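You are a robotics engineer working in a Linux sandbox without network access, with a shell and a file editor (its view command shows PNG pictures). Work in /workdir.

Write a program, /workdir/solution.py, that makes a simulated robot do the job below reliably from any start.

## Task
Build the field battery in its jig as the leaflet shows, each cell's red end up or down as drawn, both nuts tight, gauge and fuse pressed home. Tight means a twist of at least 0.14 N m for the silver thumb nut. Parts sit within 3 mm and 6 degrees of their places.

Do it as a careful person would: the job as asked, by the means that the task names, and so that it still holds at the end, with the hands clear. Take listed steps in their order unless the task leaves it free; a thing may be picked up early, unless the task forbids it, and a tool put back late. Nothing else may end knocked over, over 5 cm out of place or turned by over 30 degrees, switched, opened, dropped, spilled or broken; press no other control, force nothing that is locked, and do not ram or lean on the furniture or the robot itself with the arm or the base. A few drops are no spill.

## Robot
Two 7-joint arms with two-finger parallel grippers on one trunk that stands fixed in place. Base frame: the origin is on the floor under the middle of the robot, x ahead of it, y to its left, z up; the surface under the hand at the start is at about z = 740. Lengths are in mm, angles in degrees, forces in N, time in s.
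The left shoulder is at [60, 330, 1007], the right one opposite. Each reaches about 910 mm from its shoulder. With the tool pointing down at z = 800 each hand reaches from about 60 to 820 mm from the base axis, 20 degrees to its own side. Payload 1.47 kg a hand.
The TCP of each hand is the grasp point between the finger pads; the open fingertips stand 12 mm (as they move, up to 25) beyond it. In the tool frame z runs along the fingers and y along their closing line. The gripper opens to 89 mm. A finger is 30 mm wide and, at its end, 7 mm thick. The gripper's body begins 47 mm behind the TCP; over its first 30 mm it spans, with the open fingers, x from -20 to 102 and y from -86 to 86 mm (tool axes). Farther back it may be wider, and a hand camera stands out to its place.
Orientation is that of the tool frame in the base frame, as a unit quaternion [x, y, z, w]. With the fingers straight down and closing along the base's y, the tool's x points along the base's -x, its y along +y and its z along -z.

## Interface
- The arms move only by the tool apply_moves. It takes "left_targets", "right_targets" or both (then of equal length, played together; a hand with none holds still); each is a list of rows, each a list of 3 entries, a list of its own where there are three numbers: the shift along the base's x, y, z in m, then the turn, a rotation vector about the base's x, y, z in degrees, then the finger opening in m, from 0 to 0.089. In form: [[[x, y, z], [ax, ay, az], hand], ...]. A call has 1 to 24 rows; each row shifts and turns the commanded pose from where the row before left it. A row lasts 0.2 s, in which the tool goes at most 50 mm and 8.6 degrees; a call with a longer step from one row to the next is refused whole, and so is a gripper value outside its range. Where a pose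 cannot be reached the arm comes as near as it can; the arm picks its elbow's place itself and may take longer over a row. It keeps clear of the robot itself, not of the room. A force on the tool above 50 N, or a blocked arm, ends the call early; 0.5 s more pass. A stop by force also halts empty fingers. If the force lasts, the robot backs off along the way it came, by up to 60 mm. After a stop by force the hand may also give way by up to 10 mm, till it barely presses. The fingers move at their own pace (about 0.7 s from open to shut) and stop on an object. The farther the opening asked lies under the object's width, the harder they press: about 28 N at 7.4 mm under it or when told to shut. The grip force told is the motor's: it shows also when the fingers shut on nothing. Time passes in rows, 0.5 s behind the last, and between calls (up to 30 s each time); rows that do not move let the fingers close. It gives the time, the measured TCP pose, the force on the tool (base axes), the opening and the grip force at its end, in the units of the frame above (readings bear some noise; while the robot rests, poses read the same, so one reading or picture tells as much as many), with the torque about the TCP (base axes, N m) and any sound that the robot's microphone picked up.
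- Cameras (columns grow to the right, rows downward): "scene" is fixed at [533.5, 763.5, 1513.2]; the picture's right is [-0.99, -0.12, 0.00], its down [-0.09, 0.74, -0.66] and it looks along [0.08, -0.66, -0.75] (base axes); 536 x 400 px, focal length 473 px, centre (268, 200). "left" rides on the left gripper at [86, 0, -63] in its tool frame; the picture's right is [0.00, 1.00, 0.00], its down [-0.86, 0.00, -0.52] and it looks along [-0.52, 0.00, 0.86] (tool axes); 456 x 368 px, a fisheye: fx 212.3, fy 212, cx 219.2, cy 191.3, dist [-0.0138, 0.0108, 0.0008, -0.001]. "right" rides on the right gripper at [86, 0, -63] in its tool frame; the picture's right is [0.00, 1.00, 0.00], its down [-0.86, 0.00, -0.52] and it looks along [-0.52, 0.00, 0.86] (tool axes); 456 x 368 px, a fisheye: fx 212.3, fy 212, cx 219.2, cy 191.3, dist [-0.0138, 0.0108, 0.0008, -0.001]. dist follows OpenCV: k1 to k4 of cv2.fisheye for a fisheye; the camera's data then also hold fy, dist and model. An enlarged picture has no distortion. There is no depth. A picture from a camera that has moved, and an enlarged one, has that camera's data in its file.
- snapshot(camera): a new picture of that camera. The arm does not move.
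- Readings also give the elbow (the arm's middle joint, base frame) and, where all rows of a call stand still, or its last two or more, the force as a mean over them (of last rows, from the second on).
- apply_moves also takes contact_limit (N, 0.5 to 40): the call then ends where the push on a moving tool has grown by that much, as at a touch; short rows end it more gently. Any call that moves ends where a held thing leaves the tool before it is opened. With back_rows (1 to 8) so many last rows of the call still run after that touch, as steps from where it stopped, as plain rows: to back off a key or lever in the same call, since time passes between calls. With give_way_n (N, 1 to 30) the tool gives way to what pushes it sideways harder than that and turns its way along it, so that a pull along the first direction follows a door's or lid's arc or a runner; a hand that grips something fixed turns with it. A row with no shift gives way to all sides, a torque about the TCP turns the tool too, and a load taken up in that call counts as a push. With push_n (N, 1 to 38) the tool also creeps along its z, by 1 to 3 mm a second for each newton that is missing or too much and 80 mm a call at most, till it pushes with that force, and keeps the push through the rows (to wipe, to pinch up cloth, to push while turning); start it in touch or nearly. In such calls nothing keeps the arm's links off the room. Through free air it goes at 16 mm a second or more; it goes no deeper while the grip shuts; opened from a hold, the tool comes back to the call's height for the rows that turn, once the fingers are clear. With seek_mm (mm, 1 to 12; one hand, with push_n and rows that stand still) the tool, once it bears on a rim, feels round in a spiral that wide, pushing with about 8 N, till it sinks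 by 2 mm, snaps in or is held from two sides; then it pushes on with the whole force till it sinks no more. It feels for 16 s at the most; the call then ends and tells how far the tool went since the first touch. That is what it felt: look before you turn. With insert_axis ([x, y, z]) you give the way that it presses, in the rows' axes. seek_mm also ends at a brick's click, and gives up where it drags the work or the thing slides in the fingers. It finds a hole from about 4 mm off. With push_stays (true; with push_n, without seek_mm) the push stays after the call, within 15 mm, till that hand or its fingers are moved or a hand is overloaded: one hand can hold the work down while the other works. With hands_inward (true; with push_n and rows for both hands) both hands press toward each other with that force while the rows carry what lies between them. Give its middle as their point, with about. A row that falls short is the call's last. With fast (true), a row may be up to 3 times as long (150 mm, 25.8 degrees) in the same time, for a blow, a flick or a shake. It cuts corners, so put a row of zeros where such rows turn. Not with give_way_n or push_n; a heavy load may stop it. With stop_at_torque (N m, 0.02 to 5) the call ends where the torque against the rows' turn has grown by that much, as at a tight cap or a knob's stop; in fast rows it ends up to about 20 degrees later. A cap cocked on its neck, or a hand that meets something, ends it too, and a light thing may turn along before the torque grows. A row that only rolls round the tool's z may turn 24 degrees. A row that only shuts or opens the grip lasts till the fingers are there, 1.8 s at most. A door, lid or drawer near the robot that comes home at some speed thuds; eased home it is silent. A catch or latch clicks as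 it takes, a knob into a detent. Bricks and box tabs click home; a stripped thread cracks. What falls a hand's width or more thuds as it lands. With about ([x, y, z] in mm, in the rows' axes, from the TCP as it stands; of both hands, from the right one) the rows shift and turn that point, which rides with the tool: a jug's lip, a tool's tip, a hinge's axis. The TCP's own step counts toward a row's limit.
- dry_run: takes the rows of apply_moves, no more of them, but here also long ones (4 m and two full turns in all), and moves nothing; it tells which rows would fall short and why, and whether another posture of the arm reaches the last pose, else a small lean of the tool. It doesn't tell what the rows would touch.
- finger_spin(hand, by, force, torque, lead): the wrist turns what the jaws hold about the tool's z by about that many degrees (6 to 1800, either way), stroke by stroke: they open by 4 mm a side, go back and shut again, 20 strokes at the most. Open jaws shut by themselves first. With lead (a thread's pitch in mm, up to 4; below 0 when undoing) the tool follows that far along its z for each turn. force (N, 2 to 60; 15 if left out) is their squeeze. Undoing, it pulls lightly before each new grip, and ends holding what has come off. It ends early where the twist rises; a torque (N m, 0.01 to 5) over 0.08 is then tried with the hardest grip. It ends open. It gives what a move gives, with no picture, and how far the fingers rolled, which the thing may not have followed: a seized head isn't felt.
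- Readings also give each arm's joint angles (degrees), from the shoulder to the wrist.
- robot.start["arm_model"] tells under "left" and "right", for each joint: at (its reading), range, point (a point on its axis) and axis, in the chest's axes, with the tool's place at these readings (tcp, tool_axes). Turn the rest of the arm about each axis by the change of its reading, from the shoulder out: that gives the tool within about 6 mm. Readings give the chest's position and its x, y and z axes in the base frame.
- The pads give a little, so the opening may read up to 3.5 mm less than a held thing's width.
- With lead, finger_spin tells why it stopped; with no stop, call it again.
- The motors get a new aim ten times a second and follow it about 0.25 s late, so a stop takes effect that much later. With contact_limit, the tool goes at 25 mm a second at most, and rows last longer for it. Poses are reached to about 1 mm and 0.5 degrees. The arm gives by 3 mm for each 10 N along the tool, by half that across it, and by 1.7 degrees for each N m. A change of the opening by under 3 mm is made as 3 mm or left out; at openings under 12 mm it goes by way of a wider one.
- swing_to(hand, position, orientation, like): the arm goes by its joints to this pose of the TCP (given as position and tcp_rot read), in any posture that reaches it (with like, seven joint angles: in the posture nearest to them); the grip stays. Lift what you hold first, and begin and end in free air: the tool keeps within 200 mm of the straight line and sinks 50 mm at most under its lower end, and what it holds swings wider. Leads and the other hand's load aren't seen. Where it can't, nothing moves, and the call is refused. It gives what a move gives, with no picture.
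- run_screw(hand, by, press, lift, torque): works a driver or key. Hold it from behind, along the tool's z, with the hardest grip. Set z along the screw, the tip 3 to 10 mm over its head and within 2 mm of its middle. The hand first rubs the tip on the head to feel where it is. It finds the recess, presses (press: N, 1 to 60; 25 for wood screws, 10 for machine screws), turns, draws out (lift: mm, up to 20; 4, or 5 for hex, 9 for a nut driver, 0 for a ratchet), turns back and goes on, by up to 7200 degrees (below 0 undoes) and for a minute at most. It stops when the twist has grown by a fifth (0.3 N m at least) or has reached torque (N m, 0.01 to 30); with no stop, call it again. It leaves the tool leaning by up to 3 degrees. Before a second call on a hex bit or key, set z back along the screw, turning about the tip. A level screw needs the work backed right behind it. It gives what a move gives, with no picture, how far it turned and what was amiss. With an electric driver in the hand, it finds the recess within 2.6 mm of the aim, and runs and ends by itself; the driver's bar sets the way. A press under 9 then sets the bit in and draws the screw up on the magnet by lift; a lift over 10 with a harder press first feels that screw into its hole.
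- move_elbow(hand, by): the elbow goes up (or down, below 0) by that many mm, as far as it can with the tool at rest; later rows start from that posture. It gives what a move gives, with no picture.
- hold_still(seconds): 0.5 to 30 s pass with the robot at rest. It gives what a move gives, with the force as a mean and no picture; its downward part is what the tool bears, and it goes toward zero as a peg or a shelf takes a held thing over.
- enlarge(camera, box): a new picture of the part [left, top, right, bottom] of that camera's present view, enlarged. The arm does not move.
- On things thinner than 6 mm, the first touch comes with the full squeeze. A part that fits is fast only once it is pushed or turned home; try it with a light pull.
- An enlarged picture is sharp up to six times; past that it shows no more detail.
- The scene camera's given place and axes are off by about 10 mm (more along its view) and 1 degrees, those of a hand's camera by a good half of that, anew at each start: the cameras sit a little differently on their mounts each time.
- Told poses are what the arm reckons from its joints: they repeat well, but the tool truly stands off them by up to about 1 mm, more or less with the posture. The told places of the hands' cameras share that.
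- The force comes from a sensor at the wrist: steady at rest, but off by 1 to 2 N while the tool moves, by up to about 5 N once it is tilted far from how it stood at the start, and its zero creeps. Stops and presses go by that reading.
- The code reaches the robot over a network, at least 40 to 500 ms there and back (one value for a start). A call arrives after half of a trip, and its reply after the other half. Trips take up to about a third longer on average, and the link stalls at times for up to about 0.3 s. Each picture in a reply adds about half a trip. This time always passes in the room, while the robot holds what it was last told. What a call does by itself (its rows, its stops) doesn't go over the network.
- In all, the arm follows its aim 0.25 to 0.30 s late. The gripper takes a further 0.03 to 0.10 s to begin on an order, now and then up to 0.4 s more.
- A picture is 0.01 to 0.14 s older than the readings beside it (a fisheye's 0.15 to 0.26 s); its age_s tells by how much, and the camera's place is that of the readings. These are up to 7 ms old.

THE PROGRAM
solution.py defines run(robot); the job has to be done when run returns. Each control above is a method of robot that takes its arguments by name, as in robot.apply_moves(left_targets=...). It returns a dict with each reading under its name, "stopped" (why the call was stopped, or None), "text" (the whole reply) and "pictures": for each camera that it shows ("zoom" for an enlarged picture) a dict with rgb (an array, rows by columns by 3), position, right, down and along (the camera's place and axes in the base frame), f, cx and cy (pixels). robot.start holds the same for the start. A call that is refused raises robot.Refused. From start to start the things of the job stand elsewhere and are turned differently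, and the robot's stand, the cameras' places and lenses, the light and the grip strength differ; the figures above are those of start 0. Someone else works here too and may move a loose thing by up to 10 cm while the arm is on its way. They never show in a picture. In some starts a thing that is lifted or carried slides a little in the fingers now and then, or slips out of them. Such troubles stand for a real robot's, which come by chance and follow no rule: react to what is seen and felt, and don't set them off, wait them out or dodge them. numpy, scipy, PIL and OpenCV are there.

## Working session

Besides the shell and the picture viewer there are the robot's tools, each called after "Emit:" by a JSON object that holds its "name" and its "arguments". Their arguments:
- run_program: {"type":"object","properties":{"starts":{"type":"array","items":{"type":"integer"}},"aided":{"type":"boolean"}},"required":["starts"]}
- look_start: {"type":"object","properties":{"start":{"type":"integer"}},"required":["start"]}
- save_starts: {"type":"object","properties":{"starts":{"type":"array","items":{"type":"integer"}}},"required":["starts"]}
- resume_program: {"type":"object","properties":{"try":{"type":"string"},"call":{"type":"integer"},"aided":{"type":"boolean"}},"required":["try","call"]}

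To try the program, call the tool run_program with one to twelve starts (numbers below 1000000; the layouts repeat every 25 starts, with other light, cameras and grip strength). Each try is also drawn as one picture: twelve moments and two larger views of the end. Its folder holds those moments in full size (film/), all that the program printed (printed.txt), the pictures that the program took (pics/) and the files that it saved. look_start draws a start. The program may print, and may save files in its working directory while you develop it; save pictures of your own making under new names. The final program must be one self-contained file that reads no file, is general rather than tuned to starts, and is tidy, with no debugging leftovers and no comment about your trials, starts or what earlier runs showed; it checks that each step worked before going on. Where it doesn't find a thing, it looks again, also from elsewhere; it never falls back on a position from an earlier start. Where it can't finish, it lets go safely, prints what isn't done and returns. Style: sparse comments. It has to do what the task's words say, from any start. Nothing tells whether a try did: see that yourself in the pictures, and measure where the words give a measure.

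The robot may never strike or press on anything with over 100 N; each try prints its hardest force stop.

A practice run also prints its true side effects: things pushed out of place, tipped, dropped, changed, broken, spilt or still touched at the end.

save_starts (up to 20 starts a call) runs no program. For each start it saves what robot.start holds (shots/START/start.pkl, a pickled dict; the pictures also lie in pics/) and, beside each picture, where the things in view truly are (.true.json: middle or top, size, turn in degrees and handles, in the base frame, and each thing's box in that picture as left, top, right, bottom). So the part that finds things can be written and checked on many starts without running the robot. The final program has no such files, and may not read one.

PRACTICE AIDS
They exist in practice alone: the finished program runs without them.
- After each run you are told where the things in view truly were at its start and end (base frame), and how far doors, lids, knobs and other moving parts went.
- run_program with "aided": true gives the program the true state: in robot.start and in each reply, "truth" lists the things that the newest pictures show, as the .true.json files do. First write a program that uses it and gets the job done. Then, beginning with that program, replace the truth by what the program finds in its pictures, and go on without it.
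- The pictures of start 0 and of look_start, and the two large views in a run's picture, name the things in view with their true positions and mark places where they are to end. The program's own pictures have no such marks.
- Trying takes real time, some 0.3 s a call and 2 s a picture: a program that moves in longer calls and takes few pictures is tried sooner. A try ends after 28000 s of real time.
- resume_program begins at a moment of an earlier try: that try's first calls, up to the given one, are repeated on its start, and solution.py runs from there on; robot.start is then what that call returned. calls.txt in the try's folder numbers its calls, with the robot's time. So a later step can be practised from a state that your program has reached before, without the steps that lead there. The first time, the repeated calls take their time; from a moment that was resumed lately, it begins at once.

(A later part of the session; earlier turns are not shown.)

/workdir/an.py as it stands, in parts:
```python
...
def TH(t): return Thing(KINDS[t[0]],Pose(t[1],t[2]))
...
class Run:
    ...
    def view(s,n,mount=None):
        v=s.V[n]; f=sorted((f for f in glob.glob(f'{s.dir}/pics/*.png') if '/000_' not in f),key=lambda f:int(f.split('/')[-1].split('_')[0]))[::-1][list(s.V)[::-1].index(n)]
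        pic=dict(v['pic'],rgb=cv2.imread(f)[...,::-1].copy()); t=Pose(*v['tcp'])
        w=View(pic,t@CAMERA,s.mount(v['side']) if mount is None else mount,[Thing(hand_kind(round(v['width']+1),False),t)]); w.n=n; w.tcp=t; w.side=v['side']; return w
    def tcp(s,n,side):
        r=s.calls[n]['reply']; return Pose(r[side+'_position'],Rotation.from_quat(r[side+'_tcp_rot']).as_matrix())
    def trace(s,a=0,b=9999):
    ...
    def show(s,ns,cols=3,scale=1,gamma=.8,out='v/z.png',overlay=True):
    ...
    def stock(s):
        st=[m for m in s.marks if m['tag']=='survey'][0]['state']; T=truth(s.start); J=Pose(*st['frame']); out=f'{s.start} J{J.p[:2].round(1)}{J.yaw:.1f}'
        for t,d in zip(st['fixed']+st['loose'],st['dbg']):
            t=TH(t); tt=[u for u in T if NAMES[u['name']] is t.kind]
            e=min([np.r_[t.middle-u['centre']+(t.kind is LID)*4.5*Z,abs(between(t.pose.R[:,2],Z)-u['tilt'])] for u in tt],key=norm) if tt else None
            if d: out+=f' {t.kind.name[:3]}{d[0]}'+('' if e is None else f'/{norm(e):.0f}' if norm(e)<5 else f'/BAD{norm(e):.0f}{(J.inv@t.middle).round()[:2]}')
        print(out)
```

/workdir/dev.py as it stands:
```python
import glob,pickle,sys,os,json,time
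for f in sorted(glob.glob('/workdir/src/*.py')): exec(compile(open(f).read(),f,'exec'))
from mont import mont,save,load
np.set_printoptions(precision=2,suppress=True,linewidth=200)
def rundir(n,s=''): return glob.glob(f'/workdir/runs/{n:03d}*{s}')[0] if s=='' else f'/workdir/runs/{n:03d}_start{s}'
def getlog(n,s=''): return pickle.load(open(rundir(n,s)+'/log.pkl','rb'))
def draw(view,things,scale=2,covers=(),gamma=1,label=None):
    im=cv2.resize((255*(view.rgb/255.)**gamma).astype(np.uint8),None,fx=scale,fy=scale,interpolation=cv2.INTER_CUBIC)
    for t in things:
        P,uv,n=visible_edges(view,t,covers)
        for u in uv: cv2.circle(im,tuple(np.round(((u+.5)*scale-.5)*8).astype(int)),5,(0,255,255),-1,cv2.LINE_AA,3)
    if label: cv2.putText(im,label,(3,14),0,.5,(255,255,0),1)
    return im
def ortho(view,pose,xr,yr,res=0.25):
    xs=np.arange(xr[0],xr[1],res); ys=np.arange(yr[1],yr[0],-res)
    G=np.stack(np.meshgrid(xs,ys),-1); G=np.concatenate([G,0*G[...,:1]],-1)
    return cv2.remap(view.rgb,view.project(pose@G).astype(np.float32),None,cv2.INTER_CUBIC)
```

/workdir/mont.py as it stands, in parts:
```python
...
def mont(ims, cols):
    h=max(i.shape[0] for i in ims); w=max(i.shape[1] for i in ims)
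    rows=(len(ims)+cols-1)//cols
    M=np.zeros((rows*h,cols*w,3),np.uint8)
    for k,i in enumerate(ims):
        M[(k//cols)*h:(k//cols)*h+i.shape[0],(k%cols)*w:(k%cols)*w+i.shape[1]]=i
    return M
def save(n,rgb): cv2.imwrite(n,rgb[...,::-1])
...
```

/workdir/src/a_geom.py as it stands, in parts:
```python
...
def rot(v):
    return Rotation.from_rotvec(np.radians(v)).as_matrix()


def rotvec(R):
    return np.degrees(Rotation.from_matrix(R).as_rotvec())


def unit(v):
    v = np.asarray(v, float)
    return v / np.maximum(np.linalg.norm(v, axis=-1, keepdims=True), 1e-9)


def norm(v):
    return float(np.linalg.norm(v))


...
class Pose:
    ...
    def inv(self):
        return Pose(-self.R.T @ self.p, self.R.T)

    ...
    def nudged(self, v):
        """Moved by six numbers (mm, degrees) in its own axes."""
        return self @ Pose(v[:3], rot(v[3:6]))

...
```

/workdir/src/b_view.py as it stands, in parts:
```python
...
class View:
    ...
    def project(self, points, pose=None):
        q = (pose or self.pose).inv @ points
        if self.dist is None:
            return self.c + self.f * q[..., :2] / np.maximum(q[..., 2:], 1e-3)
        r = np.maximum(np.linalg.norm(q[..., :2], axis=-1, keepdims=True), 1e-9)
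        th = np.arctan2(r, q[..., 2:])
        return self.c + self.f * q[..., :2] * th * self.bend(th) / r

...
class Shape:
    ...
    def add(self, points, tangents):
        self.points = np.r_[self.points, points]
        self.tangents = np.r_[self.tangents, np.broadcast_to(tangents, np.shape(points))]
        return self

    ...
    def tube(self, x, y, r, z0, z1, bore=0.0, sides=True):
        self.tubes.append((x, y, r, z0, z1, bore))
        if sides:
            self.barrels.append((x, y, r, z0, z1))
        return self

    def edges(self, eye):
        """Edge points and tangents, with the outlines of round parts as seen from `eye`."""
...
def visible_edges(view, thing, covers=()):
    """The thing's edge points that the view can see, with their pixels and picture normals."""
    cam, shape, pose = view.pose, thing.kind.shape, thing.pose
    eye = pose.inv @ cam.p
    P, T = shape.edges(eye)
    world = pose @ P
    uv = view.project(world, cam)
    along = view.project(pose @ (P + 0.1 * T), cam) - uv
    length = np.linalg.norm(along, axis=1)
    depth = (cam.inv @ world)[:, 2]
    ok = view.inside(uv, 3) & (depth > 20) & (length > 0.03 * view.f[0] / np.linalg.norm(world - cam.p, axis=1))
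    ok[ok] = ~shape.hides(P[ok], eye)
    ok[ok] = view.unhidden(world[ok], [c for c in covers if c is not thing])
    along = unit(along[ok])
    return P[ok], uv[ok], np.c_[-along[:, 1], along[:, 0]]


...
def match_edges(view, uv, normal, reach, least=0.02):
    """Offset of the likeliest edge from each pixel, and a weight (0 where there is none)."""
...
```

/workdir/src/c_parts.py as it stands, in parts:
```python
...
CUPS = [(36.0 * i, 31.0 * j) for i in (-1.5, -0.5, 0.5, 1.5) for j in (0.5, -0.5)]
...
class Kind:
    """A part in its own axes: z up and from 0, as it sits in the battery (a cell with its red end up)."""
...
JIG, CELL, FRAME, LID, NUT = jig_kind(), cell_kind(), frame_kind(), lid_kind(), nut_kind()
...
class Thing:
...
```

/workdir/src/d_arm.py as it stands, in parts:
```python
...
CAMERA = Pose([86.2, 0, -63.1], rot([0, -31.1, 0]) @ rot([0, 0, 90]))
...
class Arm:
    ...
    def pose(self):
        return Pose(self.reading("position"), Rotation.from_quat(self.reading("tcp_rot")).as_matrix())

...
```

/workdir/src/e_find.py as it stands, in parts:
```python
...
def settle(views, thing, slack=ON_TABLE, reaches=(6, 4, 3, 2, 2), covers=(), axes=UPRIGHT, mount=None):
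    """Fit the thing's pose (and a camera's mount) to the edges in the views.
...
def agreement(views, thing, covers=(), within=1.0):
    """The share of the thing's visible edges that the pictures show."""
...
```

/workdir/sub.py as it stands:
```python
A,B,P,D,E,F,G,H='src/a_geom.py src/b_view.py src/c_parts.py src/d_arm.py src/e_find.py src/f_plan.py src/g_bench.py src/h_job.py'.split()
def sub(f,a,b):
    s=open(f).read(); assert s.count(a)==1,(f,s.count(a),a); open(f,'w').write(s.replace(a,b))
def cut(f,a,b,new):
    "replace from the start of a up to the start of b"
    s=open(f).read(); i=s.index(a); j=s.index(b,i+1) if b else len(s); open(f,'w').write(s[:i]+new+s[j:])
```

Emit:
{"name": "run_program", "arguments": {"starts": [0,20], "aided": true}}

```text
start 0: the program ran to its end; ended at 563 s after 281 calls; force stops 0; side effects: pack frame is still touched; picture: runs/012_start0/film.png
truly, at the start (base frame, mm): lithium cell middle [728.0, 320.0, 772.0], turned -81.0 degrees; lithium cell middle [597.0, 223.0, 772.0], turned -92.0 degrees; lithium cell middle [616.0, 334.0, 778.0], turned -103.0 degrees; lithium cell middle [635.0, 460.0, 772.0], turned 95.0 degrees; lithium cell middle [745.0, 393.0, 772.0], turned 82.0 degrees; lithium cell middle [704.0, 415.0, 772.0], turned 4.0 degrees; lithium cell middle [864.0, 378.0, 772.0], turned 31.0 degrees; lithium cell middle [644.0, 279.0, 778.0], turned -103.0 degrees; orange frame middle [573.0, 91.0, 749.0], turned 88.0 degrees; red contact block middle [580.0, -56.0, 747.0], turned -78.0 degrees; blue contact block middle [560.0, -175.0, 747.0], turned -167.0 degrees; black contact block middle [386.0, -144.0, 747.0], turned 109.0 degrees; pack lid middle [478.0, 65.0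, 749.0], turned -104.0 degrees; silver thumb nut middle [657.0, 218.0, 746.0], turned 39.0 degrees; silver thumb nut middle [604.0, 417.0, 746.0], turned -116.0 degrees; pack fuse middle [494.0, -72.0, 743.0], turned -104.0 degrees
truly, at the end (base frame, mm): lithium cell middle [718.0, 59.0, 780.0], turned -127.0 degrees; lithium cell middle [733.0, 129.0, 780.0], turned -119.0 degrees; lithium cell middle [725.0, 94.0, 780.0], turned -178.0 degrees; lithium cell middle [688.0, 66.0, 780.0], turned 66.0 degrees; lithium cell middle [703.0, 136.0, 780.0], turned 67.0 degrees; lithium cell middle [709.0, 23.0, 780.0], turned 96.0 degrees; lithium cell middle [679.0, 30.0, 780.0], turned -133.0 degrees; lithium cell middle [695.0, 101.0, 780.0], turned -103.0 degrees; orange frame middle [590.0, 146.0, 749.0], turned 88.0 degrees; red contact block middle [580.0, -56.0, 747.0], turned -78.0 degrees; blue contact block middle [560.0, -175.0, 747.0], turned -167.0 degrees; black contact block middle [386.0, -144.0, 747.0], turned 109.0 degrees; pack lid middle [478.0, 65.0, 749.0], turned -104.0 degrees; silver thumb nut middle [657.0, 218.0, 746.0], turned 39.0 degrees; silver thumb nut middle [604.0, 417.0, 746.0], turned -116.0 degrees; pack fuse middle [494.0, -72.0, 743.0], turned -104.0 degrees
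pick cell left 2.7 0.73 0.63 0.67 18.0 a 0.92 0.7 a 0.81 0.68 in 10.8 SEEK [ 1.5  0.5 -1.3] end -1.1 [-0.2 -0.8  0.1]
pick cell left 2.7 0.7 0.63 0.63 18.0 a 0.92 0.61 a 0.77 0.73 in 11.5 SEEK [-0.5  0.  -0.7] end -0.7 [ 0.  -0.2  0.5]
pick cell left 2.0 0.65 0.58 0.62 18.4 a 0.91 0.66 a 0.84 0.7 in 8.2 end -0.2 [-0.8 -0.4  1. ]
pick cell left 1.8 0.69 0.65 0.74 18.0 a 0.92 0.79 a 0.77 0.61 in 11.1 SEEK [-1.4  0.2 -1.1] end -1.1 [ 0.  -0.4  0.5]
pick cell left 3.8 0.5 0.61 0.59 18.0 a 0.79 0.71 a 0.79 0.8 in 8.7 end 0.6 [-1.1  0.1  3. ]
pick cell left 3.8 0.64 0.64 0.59 18.4 a 0.88 0.64 a 0.82 0.73 in 8.4 end -0.7 [-0.4 -0.1  1.9]
pick cell left 1.1 0.73 0.55 0.67 18.4 h 0.63 h 0.6 h 0.48 a 0.88 0.5 a 0.84 0.61 in 13.5 SEEK [1.7 2.5 1.5] end 1.6 [ 1.1 -1.4  1.5]
pick cell left 2.8 0.69 0.87 0.81 18.4 h 0.73 h 0.74 h 0.73 a 0.84 0.62 a 0.7 0.69 in 14.6 SEEK [ 1.1 -1.2  1.2] end 1.3 [ 0.6 -0.9  1.3]
pick frame right 3.9 0.91 0.38 TROUBLE the fingers shut to 48.0 mm on the frame

start 20: the program ran to its end; ended at 460 s after 213 calls; force stops 0; side effects: pack cell5 is still touched; picture: runs/012_start20/film.png
truly, at the start (base frame, mm): lithium cell middle [574.0, 272.0, 772.0], turned 5.0 degrees; lithium cell middle [697.0, 350.0, 772.0], turned -24.0 degrees; lithium cell middle [605.0, 222.0, 778.0], turned -86.0 degrees; lithium cell middle [775.0, 275.0, 772.0], turned 94.0 degrees; lithium cell middle [867.0, 194.0, 772.0], turned 161.0 degrees; lithium cell middle [734.0, 251.0, 772.0], turned 96.0 degrees; lithium cell middle [560.0, -136.0, 772.0], turned 70.0 degrees; lithium cell middle [648.0, 177.0, 778.0], turned -86.0 degrees; orange frame middle [585.0, 2.0, 749.0], turned -100.0 degrees; red contact block middle [474.0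, -143.0, 747.0], turned -94.0 degrees; blue contact block middle [494.0, -214.0, 747.0], turned -4.0 degrees; black contact block middle [412.0, -228.0, 747.0], turned 152.0 degrees; pack lid middle [498.0, 14.0, 749.0], turned -96.0 degrees; silver thumb nut middle [793.0, 179.0, 746.0], turned -25.0 degrees; silver thumb nut middle [717.0, 158.0, 746.0], turned -155.0 degrees; pack fuse middle [699.0, -267.0, 747.0], turned -22.0 degrees
truly, at the end (base frame, mm): lithium cell middle [719.0, -42.0, 780.0], turned -10.0 degrees; lithium cell middle [705.0, 35.0, 780.0], turned -40.0 degrees; lithium cell middle [727.0, -7.0, 780.0], turned -57.0 degrees; lithium cell middle [688.0, -35.0, 780.0], turned 79.0 degrees; lithium cell middle [867.0, 194.0, 772.0], turned 161.0 degrees; lithium cell middle [523.0, 20.0, 931.0], turned 172.0 degrees; lithium cell middle [735.0, 28.0, 780.0], turned 100.0 degrees; lithium cell middle [696.0, -1.0, 780.0], turned -86.0 degrees; orange frame middle [585.0, 2.0, 749.0], turned -100.0 degrees; red contact block middle [474.0, -143.0, 747.0], turned -94.0 degrees; blue contact block middle [494.0, -214.0, 747.0], turned -4.0 degrees; black contact block middle [412.0, -228.0, 747.0], turned 152.0 degrees; pack lid middle [498.0, 14.0, 749.0], turned -96.0 degrees; silver thumb nut middle [793.0, 179.0, 746.0], turned -25.0 degrees; silver thumb nut middle [717.0, 158.0, 746.0], turned -155.0 degrees; pack fuse middle [699.0, -267.0, 747.0], turned -22.0 degrees
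pick cell right 2.9 0.56 0.54 0.68 18.5 a 0.88 0.63 a 0.82 0.7 in 8.5 end -0.6 [0.  0.2 0. ]
pick cell left 2.7 0.63 0.5 0.64 18.5 a 0.92 0.81 a 0.8 0.68 in 9.0 end -0.3 [-0.4  0.6  1. ]
pick cell left 2.4 0.68 0.69 0.68 18.5 a 0.92 0.64 a 0.8 0.68 in 8.9 end -0.4 [-0.8  1.2  2.6]
pick cell left 2.5 0.49 0.52 0.59 18.5 a 0.92 0.72 a 0.8 0.66 in 11.4 SEEK [ 0.3 -0.  -0.4] end -0.4 [-0.1 -0.2  0. ]
pick cell right 3.2 0.58 0.52 0.62 18.5 a 0.85 0.71 a 0.84 0.78 in 9.1 end 0.4 [-0.9 -0.3  1.3]
pick cell left 4.2 0.55 0.61 0.65 18.5 a 0.92 0.65 a 0.83 0.74 in 8.4 end 0.5 [-0.5  0.5  1.6]
pick cell left 1.6 0.73 0.61 0.6 18.5 TROUBLE swing_to was refused: it found no way there; nothing moved
```

```bash
cd /workdir && cat > t.py <<'EOF'
from an import *
r=Run(12,0); r.stock(); Run(12,20).stock(); a=r.marks[0]['n']; b=r.marks[1]['n']; r.trace(a+1,b)
print([ (m['tag'],m['n'],round(m['wall'])) for m in r.marks])
ns=[n for n in r.V if a<n<=b]; r.show(ns[:8],4)
r=Run(12,20); r.trace(207)
EOF
python t.py
```

```text
0 J[706.5  79. ]-102.4 rac1.55 tra2.18 fra1.77/1 lid1.36/1 blu2.34/2 red2.23/1 gau1.89 fus1.66/0 cel1.97/1 cel1.94/1 cel1.87/1 cel1.87/2 cel1.83/1 cel1.8/1 cel1.77/1 cel1.76/2 bla2.25/1 nut2.19/2 nut1.86/1
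20 J[706.9 -21.3]-102.7 rac1.68 tra2.2 fra1.91/1 lid1.96/0 blu2.41/1 red2.12/1 gau2.14 fus2.02/5 cel1.99/2 cel1.94/1 cel1.89/1 cel1.86/2 cel1.72/1 cel1.7/2 cel1.65/1 cel1.63/2 bla2.01/1 nut2.27/0 nut2.11/0
  -- survey
62 apply l 11 d=-75.2,-20.4,-54.7 w=44 g=34  > 596.6,223.3,895.4 F=0.2,0.1,-0.1 M=-0.03,0.02,0.00 w=34.0 g=0.0 
63 enlarge
64 apply l 4 d=-2.6,0.4,-56.6 w=0 g=34 {'contact_limit': 6} > 593.9,223.7,838.4 F=0.2,-0.2,0.2 M=0.03,0.04,0.01 w=34.0 g=0.0 
65 enlarge
66 apply l 2 d=-0.1,-0.3,-24.9 w=0 g=34 {'contact_limit': 6} > 593.8,223.6,814.0 F=0.2,-0.1,-0.1 M=0.01,0.02,0.01 w=34.0 g=0.0 
67 apply l 4 d=0.0,-0.2,-3.5 w=0 g=34 {'contact_limit': 3} > 593.9,223.9,810.2 F=0.3,-0.2,0.1 M=0.03,0.04,0.02 w=34.0 g=0.0 
68 apply l 1 d=0.0,0.0,0.0 w=0 g=8  > 593.9,223.7,810.4 F=0.4,-0.4,0.3 M=0.01,0.05,0.01 w=18.0 g=24.5 
69 apply l 2 d=0.0,0.0,0.0 w=0 g=8  > 593.9,223.8,810.4 F=0.4,-0.4,0.4 M=0.00,0.04,0.01 w=18.0 g=24.5 
70 enlarge
71 apply l 3 d=0.0,0.0,20.0 w=0 g=8  > 593.9,223.0,830.5 F=0.3,0.0,-0.6 M=-0.01,0.03,-0.01 w=18.0 g=24.3 
72 apply l 6 d=0.0,0.0,108.7 w=0 g=8  > 593.6,223.1,939.7 F=0.2,-0.3,-0.2 M=0.04,0.03,0.01 w=18.0 g=24.9 
73 apply l 10 d=139.1,-93.7,-0.6 w=30 g=8  > 732.5,129.8,938.3 F=0.2,-0.2,-0.6 M=0.03,0.02,-0.01 w=18.0 g=25.0 
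74 enlarge
75 apply l 5 d=0.5,-0.7,-102.2 w=0 g=8 {'contact_limit': 6} > 733.3,129.5,836.3 F=0.2,-0.3,-0.3 M=0.04,0.02,0.00 w=18.0 g=24.2 
76 enlarge
77 apply l 3 d=-0.5,-0.4,-1.2 w=0 g=8 {'contact_limit': 6} > 732.6,128.4,835.2 F=0.2,0.0,-0.5 M=0.00,0.03,-0.01 w=18.0 g=24.1 
78 apply l 8 d=0.2,0.7,-7.1 w=0 g=8 {'contact_limit': 3} > 731.9,129.6,829.9 F=-0.2,-0.2,-0.7 M=0.03,0.05,0.00 w=18.0 g=23.9 stopped in row 8 (left hand): the force on the tool changed by as much
79 enlarge
80 apply l 2 d=0.0,0.0,0.0 w=0 g=8 {'push_n': 8, 'seek_mm': 3, 'insert_axis': [0, 0, -1]} > 734.3,129.6,817.8 F=-6.4,0.4,8.7 M=0.03,0.25,0.03 w=18.0 g=24.8 
81 apply l 6 d=0.0,0.0,-5.0 w=0 g=8 {'contact_limit': 4} > 734.8,129.0,818.0 F=-0.2,-0.8,0.1 M=-0.06,0.01,0.00 w=18.0 g=24.4 stopped in row 5 (left hand): the force on the tool changed by as much
82 enlarge
83 apply l 1 d=0.0,0.0,0.0 w=0 g=26  > 734.5,131.0,816.8 F=0.2,-0.1,0.2 M=0.01,0.02,0.00 w=26.0 g=0.0 
84 apply l 4 d=0.0,0.0,78.6 w=0 g=26  > 734.5,131.7,896.5 F=0.2,0.1,-0.3 M=-0.02,0.02,-0.01 w=26.0 g=0.0 
[('survey', 61, 168), ('step1', 84, 270), ('step2', 107, 327), ('step3', 129, 379), ('step4', 152, 437), ('step5', 174, 488), ('step6', 196, 539), ('step7', 234, 669), ('step8', 273, 821)]
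207 apply l 2 d=0.0,0.0,0.0 w=0 g=8  > 731.5,252.3,802.9 F=0.4,0.2,0.0 M=-0.08,0.04,-0.01 w=18.5 g=25.4 
208 enlarge
209 apply l 3 d=0.0,0.0,20.0 w=0 g=8  > 731.9,252.6,823.5 F=0.1,0.1,-1.2 M=-0.03,0.01,0.00 w=18.5 g=24.3 
210 apply l 6 d=0.0,0.0,107.7 w=0 g=8  > 731.3,252.6,931.4 F=-0.3,1.1,-1.0 M=-0.16,-0.04,-0.01 w=18.5 g=24.4 
211 apply l 18 d=-203.1,-202.1,-1.4 w=91 g=8  > 528.6,50.7,930.1 F=0.0,0.2,-0.9 M=-0.06,0.01,0.02 w=18.5 g=25.1 
212 apply r 4 d=-124.7,83.4,60.0 w=0 g=34  > 124.6,-516.4,1110.1 F=-0.1,-0.2,0.0 M=-0.02,0.02,0.01 w=34.0 g=0.0 
213 swing_to REFUSED swing_to was refused: it found no way there; nothing moved
```

View /workdir/v/z.png

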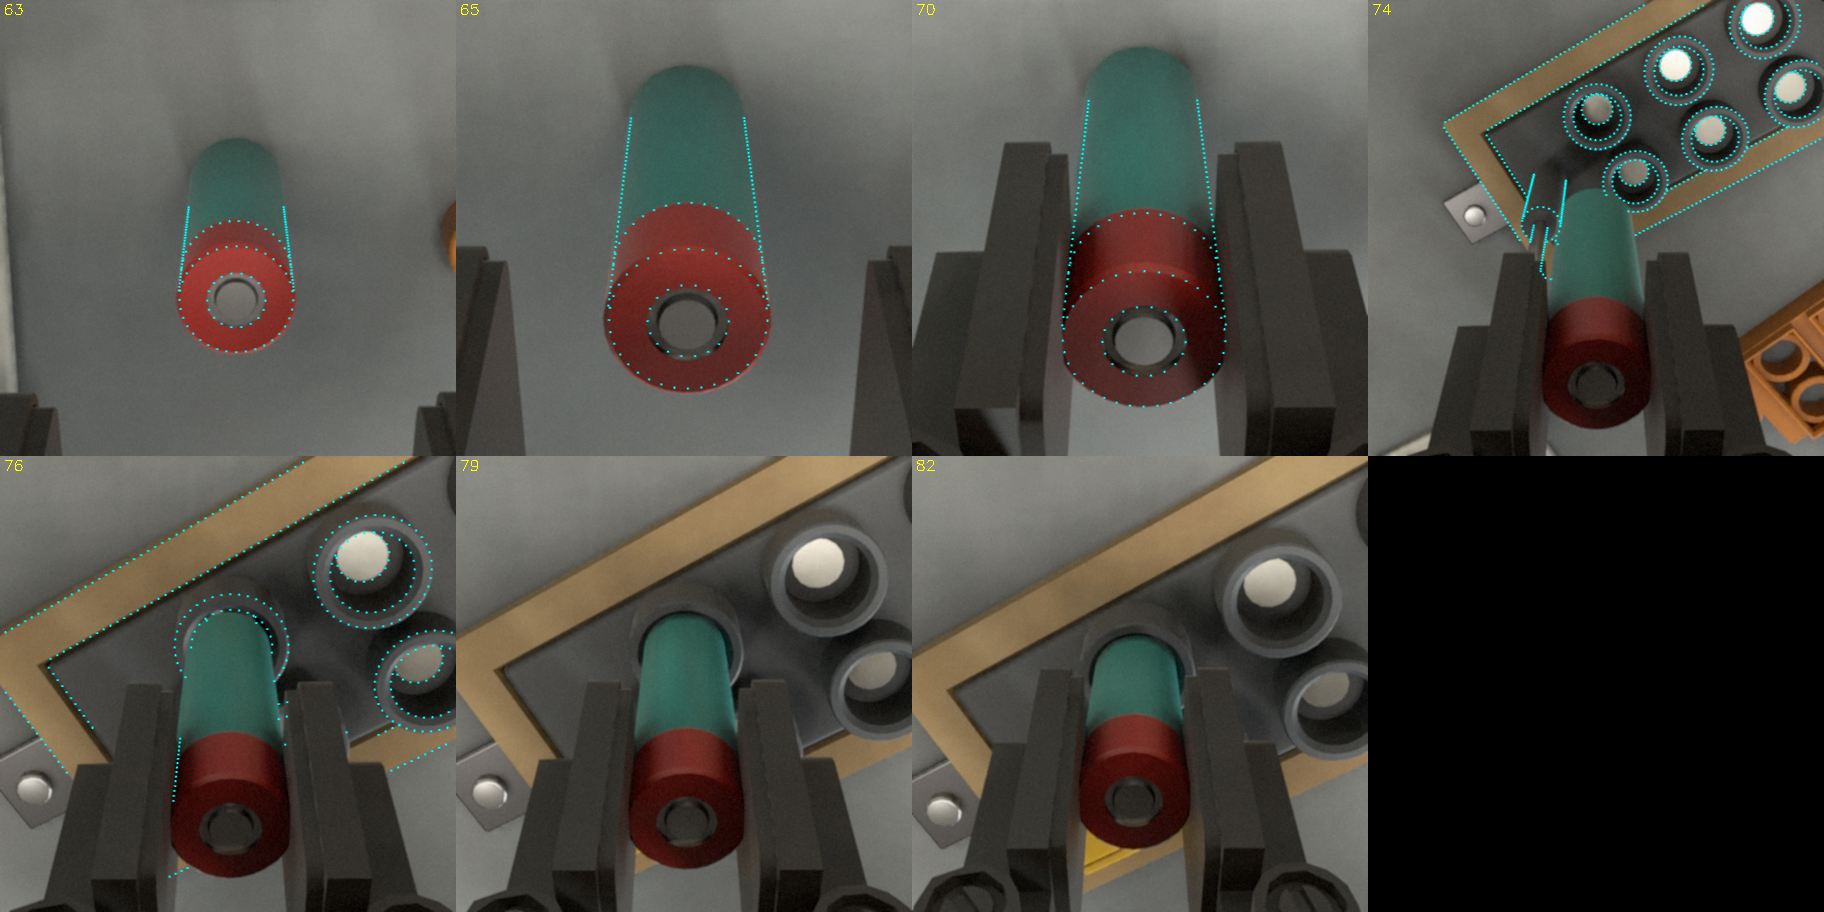

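```bash
cd /workdir && cat > t.py <<'EOF'
from an import *
r=Run(12,0); st=r.marks[0]['state']; J=TH(st['fixed'][0])
# running difference between read and commanded position
cmd=None; out=[]
for n in range(62,78):
    c=r.calls[n]
    if 'left_targets' in c['args']:
        p=r.tcp(n,'left'); d=np.sum([x[0] for x in c['args']['left_targets']],0)*1000
        cmd=p.p if cmd is None else cmd+d; out.append((p.p-cmd).round(1).tolist())
print(out)
for i in range(4):
  for n in [n for n in r.V if r.marks[i]['n']<n<=r.marks[i+1]['n']][3:]:
    v=r.view(n); pic=r.V[n]['pic']; f=[f for f in r.fits if r.marks[i]['n']<f['at']<=n and f['after'][0]=='jig'][-1]
    m=r.V[f['views'][0]]; cov=[TH(c) for c in f['covers']]; cov[0].pose=v.tcp@Pose(*m['tcp']).inv@cov[0].pose
    j=settle([v],Thing(JIG,TH(f['after']).pose),(3,3,3,1,1,1),(8,6,4,3,2,2),cov)
    q=J.pose.inv@j.pose; pt=[*CUPS[(0,1,4,5)[i]],21]
    print(n,'cam-told',(np.array(pic['position'])-v.told.p).round(1),'jig err at cup',(j.pose@pt-J.pose@pt).round(2),rotvec(j.pose.R@J.pose.R.T).round(2),round(agreement([v],j,cov,1.5),2))
EOF
python t.py
```

```text
[[0.0, 0.0, 0.0], [-0.1, -0.0, -0.4], [-0.1, 0.1, 0.0], [-0.0, 0.6, -0.3], [-0.0, 0.4, -0.1], [-0.0, 0.5, -0.1], [-0.0, -0.3, -0.0], [-0.3, -0.2, 0.5], [-0.5, 0.1, -0.3], [-0.2, 0.5, -0.2], [-0.4, -0.2, -0.1]]
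74 cam-told [1.4 0.2 0.2] jig err at cup [ 0.2  -0.13 -0.62] [-0.43 -0.29  0.1 ] 0.91
76 cam-told [ 1.4 -0.  -0.2] jig err at cup [-0.08 -0.27 -0.32] [ 0.12 -0.36  0.1 ] 0.81
79 cam-told [1.8 0.4 0.1] jig err at cup [-0.54 -0.26 -0.76] [ 0.32 -0.26 -0.02] 0.85
82 cam-told [ 1.7  0.  -0.2] jig err at cup [-0.25  0.51 -1.54] [ 0.16  0.22 -0.05] 0.79
97 cam-told [ 1.7  0.4 -0.2] jig err at cup [ 0.52 -0.08 -1.08] [-0.08  0.19  0.24] 0.91
99 cam-told [ 1.3  0.4 -0. ] jig err at cup [1.59 0.01 0.88] [ 0.31  0.14 -0.04] 0.74
102 cam-told [1.7 0.6 0. ] jig err at cup [ 1.11 -0.09  0.95] [ 0.34  0.13 -0.01] 0.73
105 cam-told [1.8 0.2 0.1] jig err at cup [0.38 0.3  0.21] [0.17 0.44 0.18] 0.76
120 cam-told [1.3 0.1 0.2] jig err at cup [-0.22  0.4  -0.92] [0.09 0.1  0.12] 0.9
122 cam-told [1.5 0.1 0.2] jig err at cup [-0.31  0.3  -0.54] [ 0.39 -0.12 -0.07] 0.87
127 cam-told [ 1.5 -0.2  0.2] jig err at cup [-0.25  0.48 -1.  ] [ 1.32  0.12 -0.22] 0.78
142 cam-told [1.6 0.2 0.3] jig err at cup [0.83 0.2  0.6 ] [-0.1   0.27  0.11] 0.93
144 cam-told [ 1.5  0.3 -0.2] jig err at cup [0.83 0.15 0.65] [ 0.31  0.04 -0.03] 0.79
147 cam-told [1.9 0.4 0.2] jig err at cup [0.78 0.21 0.37] [-0.2   0.25  0.15] 0.77
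150 cam-told [ 1.7  0.4 -0.2] jig err at cup [ 0.62 -0.31  0.42] [-0.15  0.14  0.07] 0.79
```

```bash
cd /workdir && cat > t.py <<'EOF'
from an import *
A=[];B=[];RA=[];RB=[]
for s in (0,20):
  r=Run(12,s); prev=None
  for n,c in r.calls.items():
    if n<62 or 'reply' not in c: continue
    if n in r.V:
        v=r.V[n]; t=Pose(*v['tcp']); p=v['pic']; cam=Pose(p['position'],Rotation.from_matrix(np.array([p['right'],p['down'],p['along']]).T).as_matrix())@CAMERA.inv
        if prev and prev[0]==v['side'] and ok and w<3:
            A.append(t.p-prev[1].p-d); B.append(cam.p-prev[2].p-d); RA.append(rotvec(t.R@prev[1].R.T@W.T)); RB.append(rotvec(cam.R@prev[2].R.T@W.T))
        prev=(v['side'],t,cam); d=np.zeros(3); w=0; ok=True; W=np.eye(3)
    elif prev:
        rows=c['args'].get(prev[0]+'_targets',[])
        if c['reply']['stopped'] or 'push_n' in c['args'] or not rows: ok=False
        for x in rows: d=d+np.array(x[0])*1000; w+=norm(x[1]); W=rot(x[1])@W
A,B,RA,RB=map(np.array,(A,B,RA,RB)); print(len(A))
for a,b in((A,B),(RA,RB)): print(a.std(0)/2**.5,b.std(0)/2**.5,(a-b).std(0)/2**.5,'mean',a.mean(0),b.mean(0))
print(r.calls[80]['reply']['text'][:900]); print(r.calls[78]['reply']['text'][:500])
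EOF
python t.py
```

```text
56
[0.23 0.24 0.5 ] [0.27 0.25 0.48] [0.14 0.15 0.17] mean [0.06 0.06 0.31] [0.07 0.02 0.32]
[0.13 0.11 0.14] [0.13 0.11 0.13] [0.04 0.04 0.05] mean [ 0.02 -0.01  0.03] [ 0.02 -0.01  0.03]
t: 197.3
left_position: [249.8, 599.6, 1050.6]
left_tcp_rot: [0.906, 0.422, 0.001, 0.001]
left_wrist_force: [-0.1, 0.1, -0.6]
left_mean force: [-0.08, 0.02, -0.65]
left_moment: [-0.01, -0.01, 0.0]
left_gripper_width: 88.8
left_grasp_force: 0.0
left_joint angles: [-61.4, -29.3, 5.1, 130.4, 2.6, 78.9, -7.5]
left_elbow: [16.9, 242.0, 1288.0]
right_position: [730.4, 23.1, 820.4]
right_tcp_rot: [0.886, 0.386, 0.233, -0.104]
right_wrist_force: [0.3, 0.2, -0.9]
right_mean force: [0.3, 0.16, -0.62]
right_moment: [0.01, -0.01, 0.02]
right_gripper_width: 25.9
right_grasp_force: 0.1
right_joint angles: [42.0, 53.6, -23.1, 74.3, 50.5, 34.2, -52.5]
right_elbow: [270.1, -168.0, 1142.0]
right joints allow a turn about the tool's z of: [230.0, -170.0]
chest position: [-0.1, -0.0, 1006.9]
chest axes: [[1.0, 0.0, 0.0], [0.0, 1.0, 0.0], [0.0, 0.0, 1.0]]
t: 195.5
left_position: [249.8, 599.6, 1050.6]
left_tcp_rot: [0.906, 0.422, 0.001, 0.001]
left_wrist_force: [-0.1, -0.1, -0.7]
left_moment: [0.01, -0.01, 0.0]
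left_gripper_width: 88.8
left_grasp_force: 0.1
left_joint angles: [-61.4, -29.3, 5.1, 130.4, 2.6, 78.9, -7.5]
left_elbow: [16.9, 242.0, 1288.0]
right_position: [730.5, 23.2, 821.3]
right_tcp_rot: [0.886, 0.386, 0.233, -0.104]
right_wrist_force: [0.0, 0.2, 0.0]
right_moment: [0.01, -0.03, 0.0]
right_gripper_width: 18.5
right_grasp_force: 24
```

```bash
cd /workdir && cat > t.py <<'EOF'
from an import *
r=Run(12,0)
ns=[n for n in r.V if 196<n<=234]; n2=[n for n in r.V if 234<n]; print(ns,n2)
r.show([ns[3],ns[4],ns[5],ns[7],n2[3],n2[5],n2[-2],n2[-1]],4)
EOF
python t.py
```

```text
[198, 200, 205, 211, 213, 218, 224, 226, 229, 232] [238, 240, 245, 251, 253, 258, 263, 265, 268, 271, 275, 277]Traceback (most recent call last):
  File "/workdir/t.py", line 4, in <module>
    r.show([ns[3],ns[4],ns[5],ns[7],n2[3],n2[5],n2[-2],n2[-1]],4)
    ~~~~~~^^^^^^^^^^^^^^^^^^^^^^^^^^^^^^^^^^^^^^^^^^^^^^^^^^^^^^^
  File "/workdir/an.py", line 41, in show
    P,uv,_=visible_edges(v,TH(f['after']),[TH(c) for c in f['covers']])
                                           ~~^^^
  File "/workdir/an.py", line 4, in TH
    def TH(t): return Thing(KINDS[t[0]],Pose(t[1],t[2]))
                            ~~~~~^^^^^^
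KeyError: 'hand'
```

View /workdir/v/z.png

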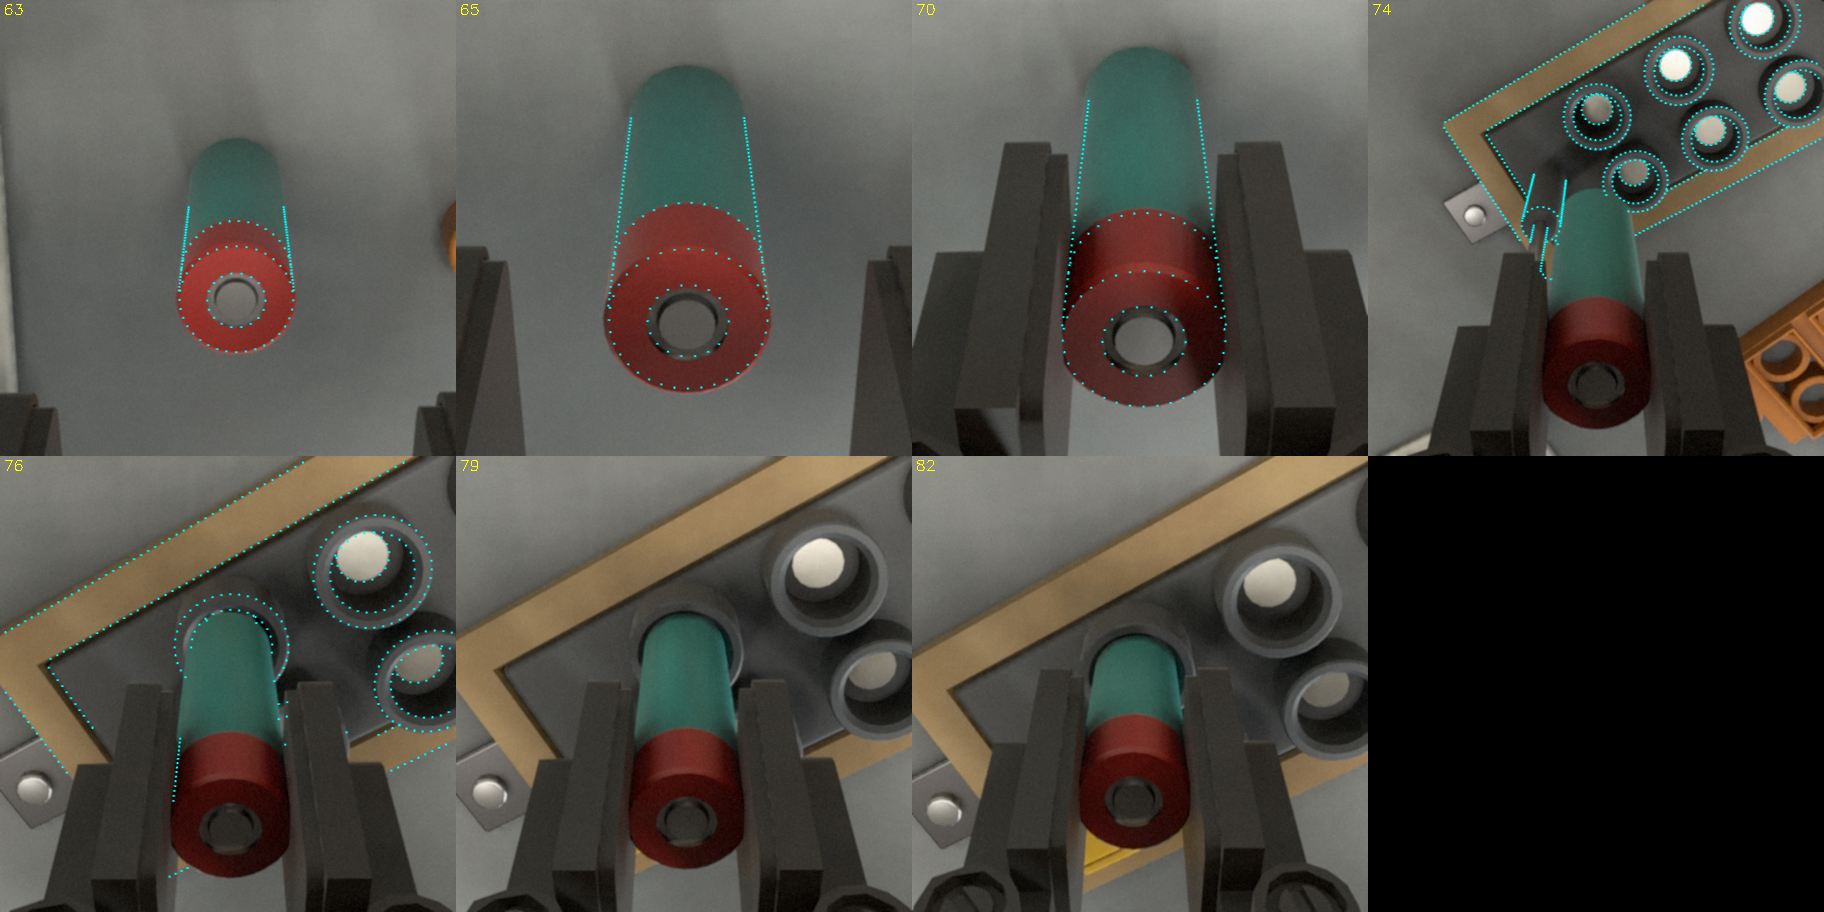

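```bash
cd /workdir && sed -i "s/^NAMES=/KINDS['hand']=hand_kind(19); os.system('rm -f v\/z.png v\/y.png')\nNAMES=/" an.py && python t.py
```

```text
[198, 200, 205, 211, 213, 218, 224, 226, 229, 232] [238, 240, 245, 251, 253, 258, 263, 265, 268, 271, 275, 277]
```

View /workdir/v/z.png

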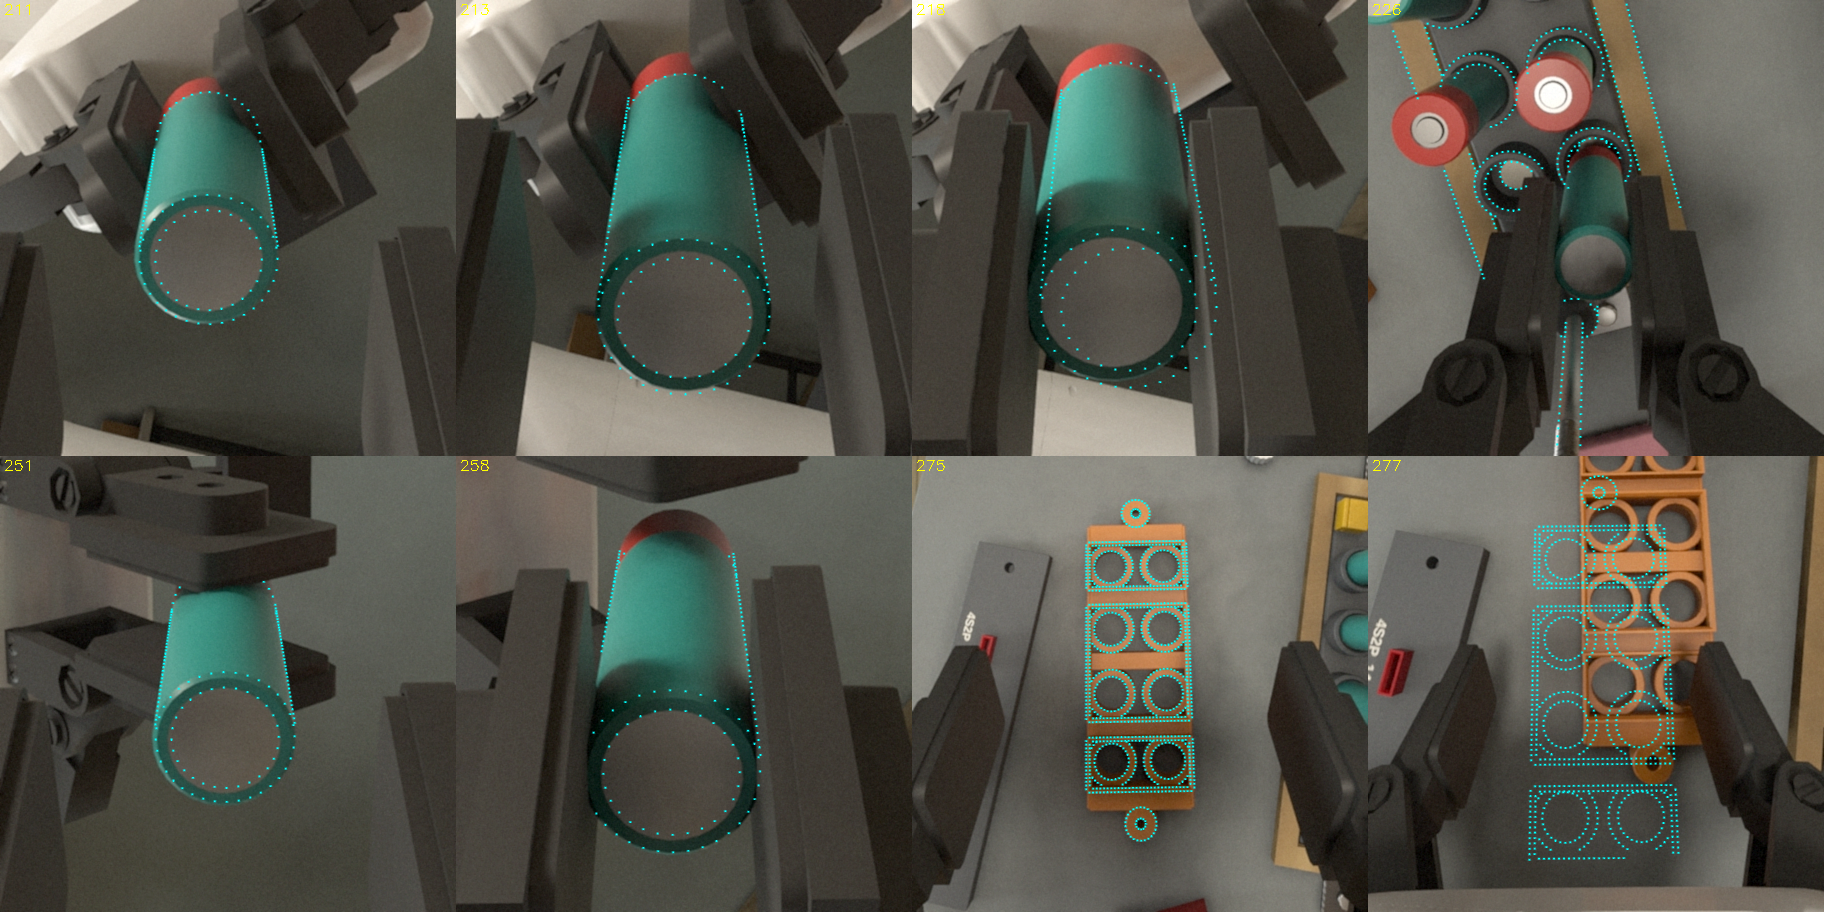

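```bash
cd /workdir && python - <<'EOF'
from sub import *
sub(B,'length > 0.03 * view.f[0]','length > 0.012 * view.f[0]')
EOF
cat > geofit.py <<'EOF'
from an import *
def geofit(build,p0,groups,slack,iters=(4,3,3,2,2)):
    """groups: list of (views, pose, covers, slack or None); build(p)->Kind with a fixed number of points"""
    p=np.array(p0,float); 
    for reach in iters:
        k=build(p); rows=[];es=[];ws=[]; H=np.zeros((len(p),len(p))); g=np.zeros(len(p)); ag=[]
        ks=[build(p+1e-3*d) for d in np.eye(len(p))]
        for G in groups:
            views,pose,cov=G[:3]; t=settle(views,Thing(k,pose),slack,(reach,reach),cov); G[1]=t.pose; ag.append(agreement(views,t,cov,1.5))
            Js=[];E=[];W=[]
            for v in views:
                P,uv,n=visible_edges(v,t,cov); eye=t.pose.inv@v.pose.p; A=k.shape.edges(eye)[0]
                ix=[int(np.argmin(((A-q)**2).sum(1))) for q in P]
                o,w=match_edges(v,uv,n,reach)
                Jp=[((v.project(t.pose@kk.shape.edges(eye)[0][ix])-uv)*n).sum(1)/1e-3 for kk in ks]
                Jx=[((v.project(Pose(t.middle).nudged(1e-3*d*slack)@(t.pose@P-t.middle))-uv)*n).sum(1)/1e-3 for d in np.eye(6)]
                Js.append(np.array(Jp+Jx).T);E.append(o);W.append(.03*w/(1+(o/(.4*reach))**2))
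            Js,E,W=map(np.concatenate,(Js,E,W)); HH=Js.T@(Js*W[:,None]); gg=Js.T@(W*E); m=len(p); HH[m:,m:]+=np.eye(6)
            K=HH[:m,m:]@np.linalg.inv(HH[m:,m:]); H+=HH[:m,:m]-K@HH[m:,:m]; g+=gg[:m]-K@gg[m:]
        p+=np.linalg.solve(H+np.eye(len(p)),g)
    print(p.round(2),np.sqrt(np.diag(np.linalg.inv(H+np.eye(len(p))))).round(2),np.mean(ag).round(2)); return build(p)
class Fixed(Shape):
    "same point count whatever the parameters"
    def circle(s,x,y,z,r,n=36):
        a=np.arange(n)*2*np.pi/n; return s.add(np.c_[x+r*np.cos(a),y+r*np.sin(a),z+0*a],np.c_[-np.sin(a),np.cos(a),0*a])
    def line(s,a,b,n=14):
        a,b=np.array(a,float),np.array(b,float); return s.add(a+(b-a)*((np.arange(n)+.9)/(n+.8))[:,None],unit(b-a))
EOF
cat > t.py <<'EOF'
from geofit import *
def build(p):
    r,zb,rt,zt,ri,zi,r0,z0,rd,rr,zr=p
    s=Fixed(2.0).tube(0,0,8.75,0.3,63.5,sides=False); s.barrels+=[(0,0,r,0.5,51.4),(0,0,rr,53,63.5)]
    s.circle(0,0,zb,rr).circle(0,0,zt,rt).circle(0,0,zi,ri).circle(0,0,z0,r0).circle(0,0,0,rd).circle(0,0,65,zr)
    return Kind('cell',s,(18,18,65))
G=[]
for s in (0,20):
    r=Run(12,s)
    for f in r.fits:
        if f['after'][0]=='cell' and f['slack'][0]==5: G.append([[r.view(f['views'][0])],TH(f['after']).pose,[TH(c) for c in f['covers']]])
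G=[g for i,g in enumerate(G) if i%3]
k=geofit(build,[9,52,9,64,4.5,64.2,9,.2,7,9.05,3.3],G,np.array([5,5,.5,0,0,0]),(5,4,3,3,2,2))
save('v/z.png',mont([draw(g[0][0],[Thing(k,g[1])],1,g[2],.8) for g in (G[0],G[1],G[9],G[15])],4))
EOF
python t.py
```

```text
[ 9.07 52.55  9.11 63.97  4.44 64.75  9.08  0.61  7.11  9.05  3.11] [0.03 0.18 0.03 0.11 0.03 0.11 0.04 0.17 0.04 0.04 0.03] 0.8
```

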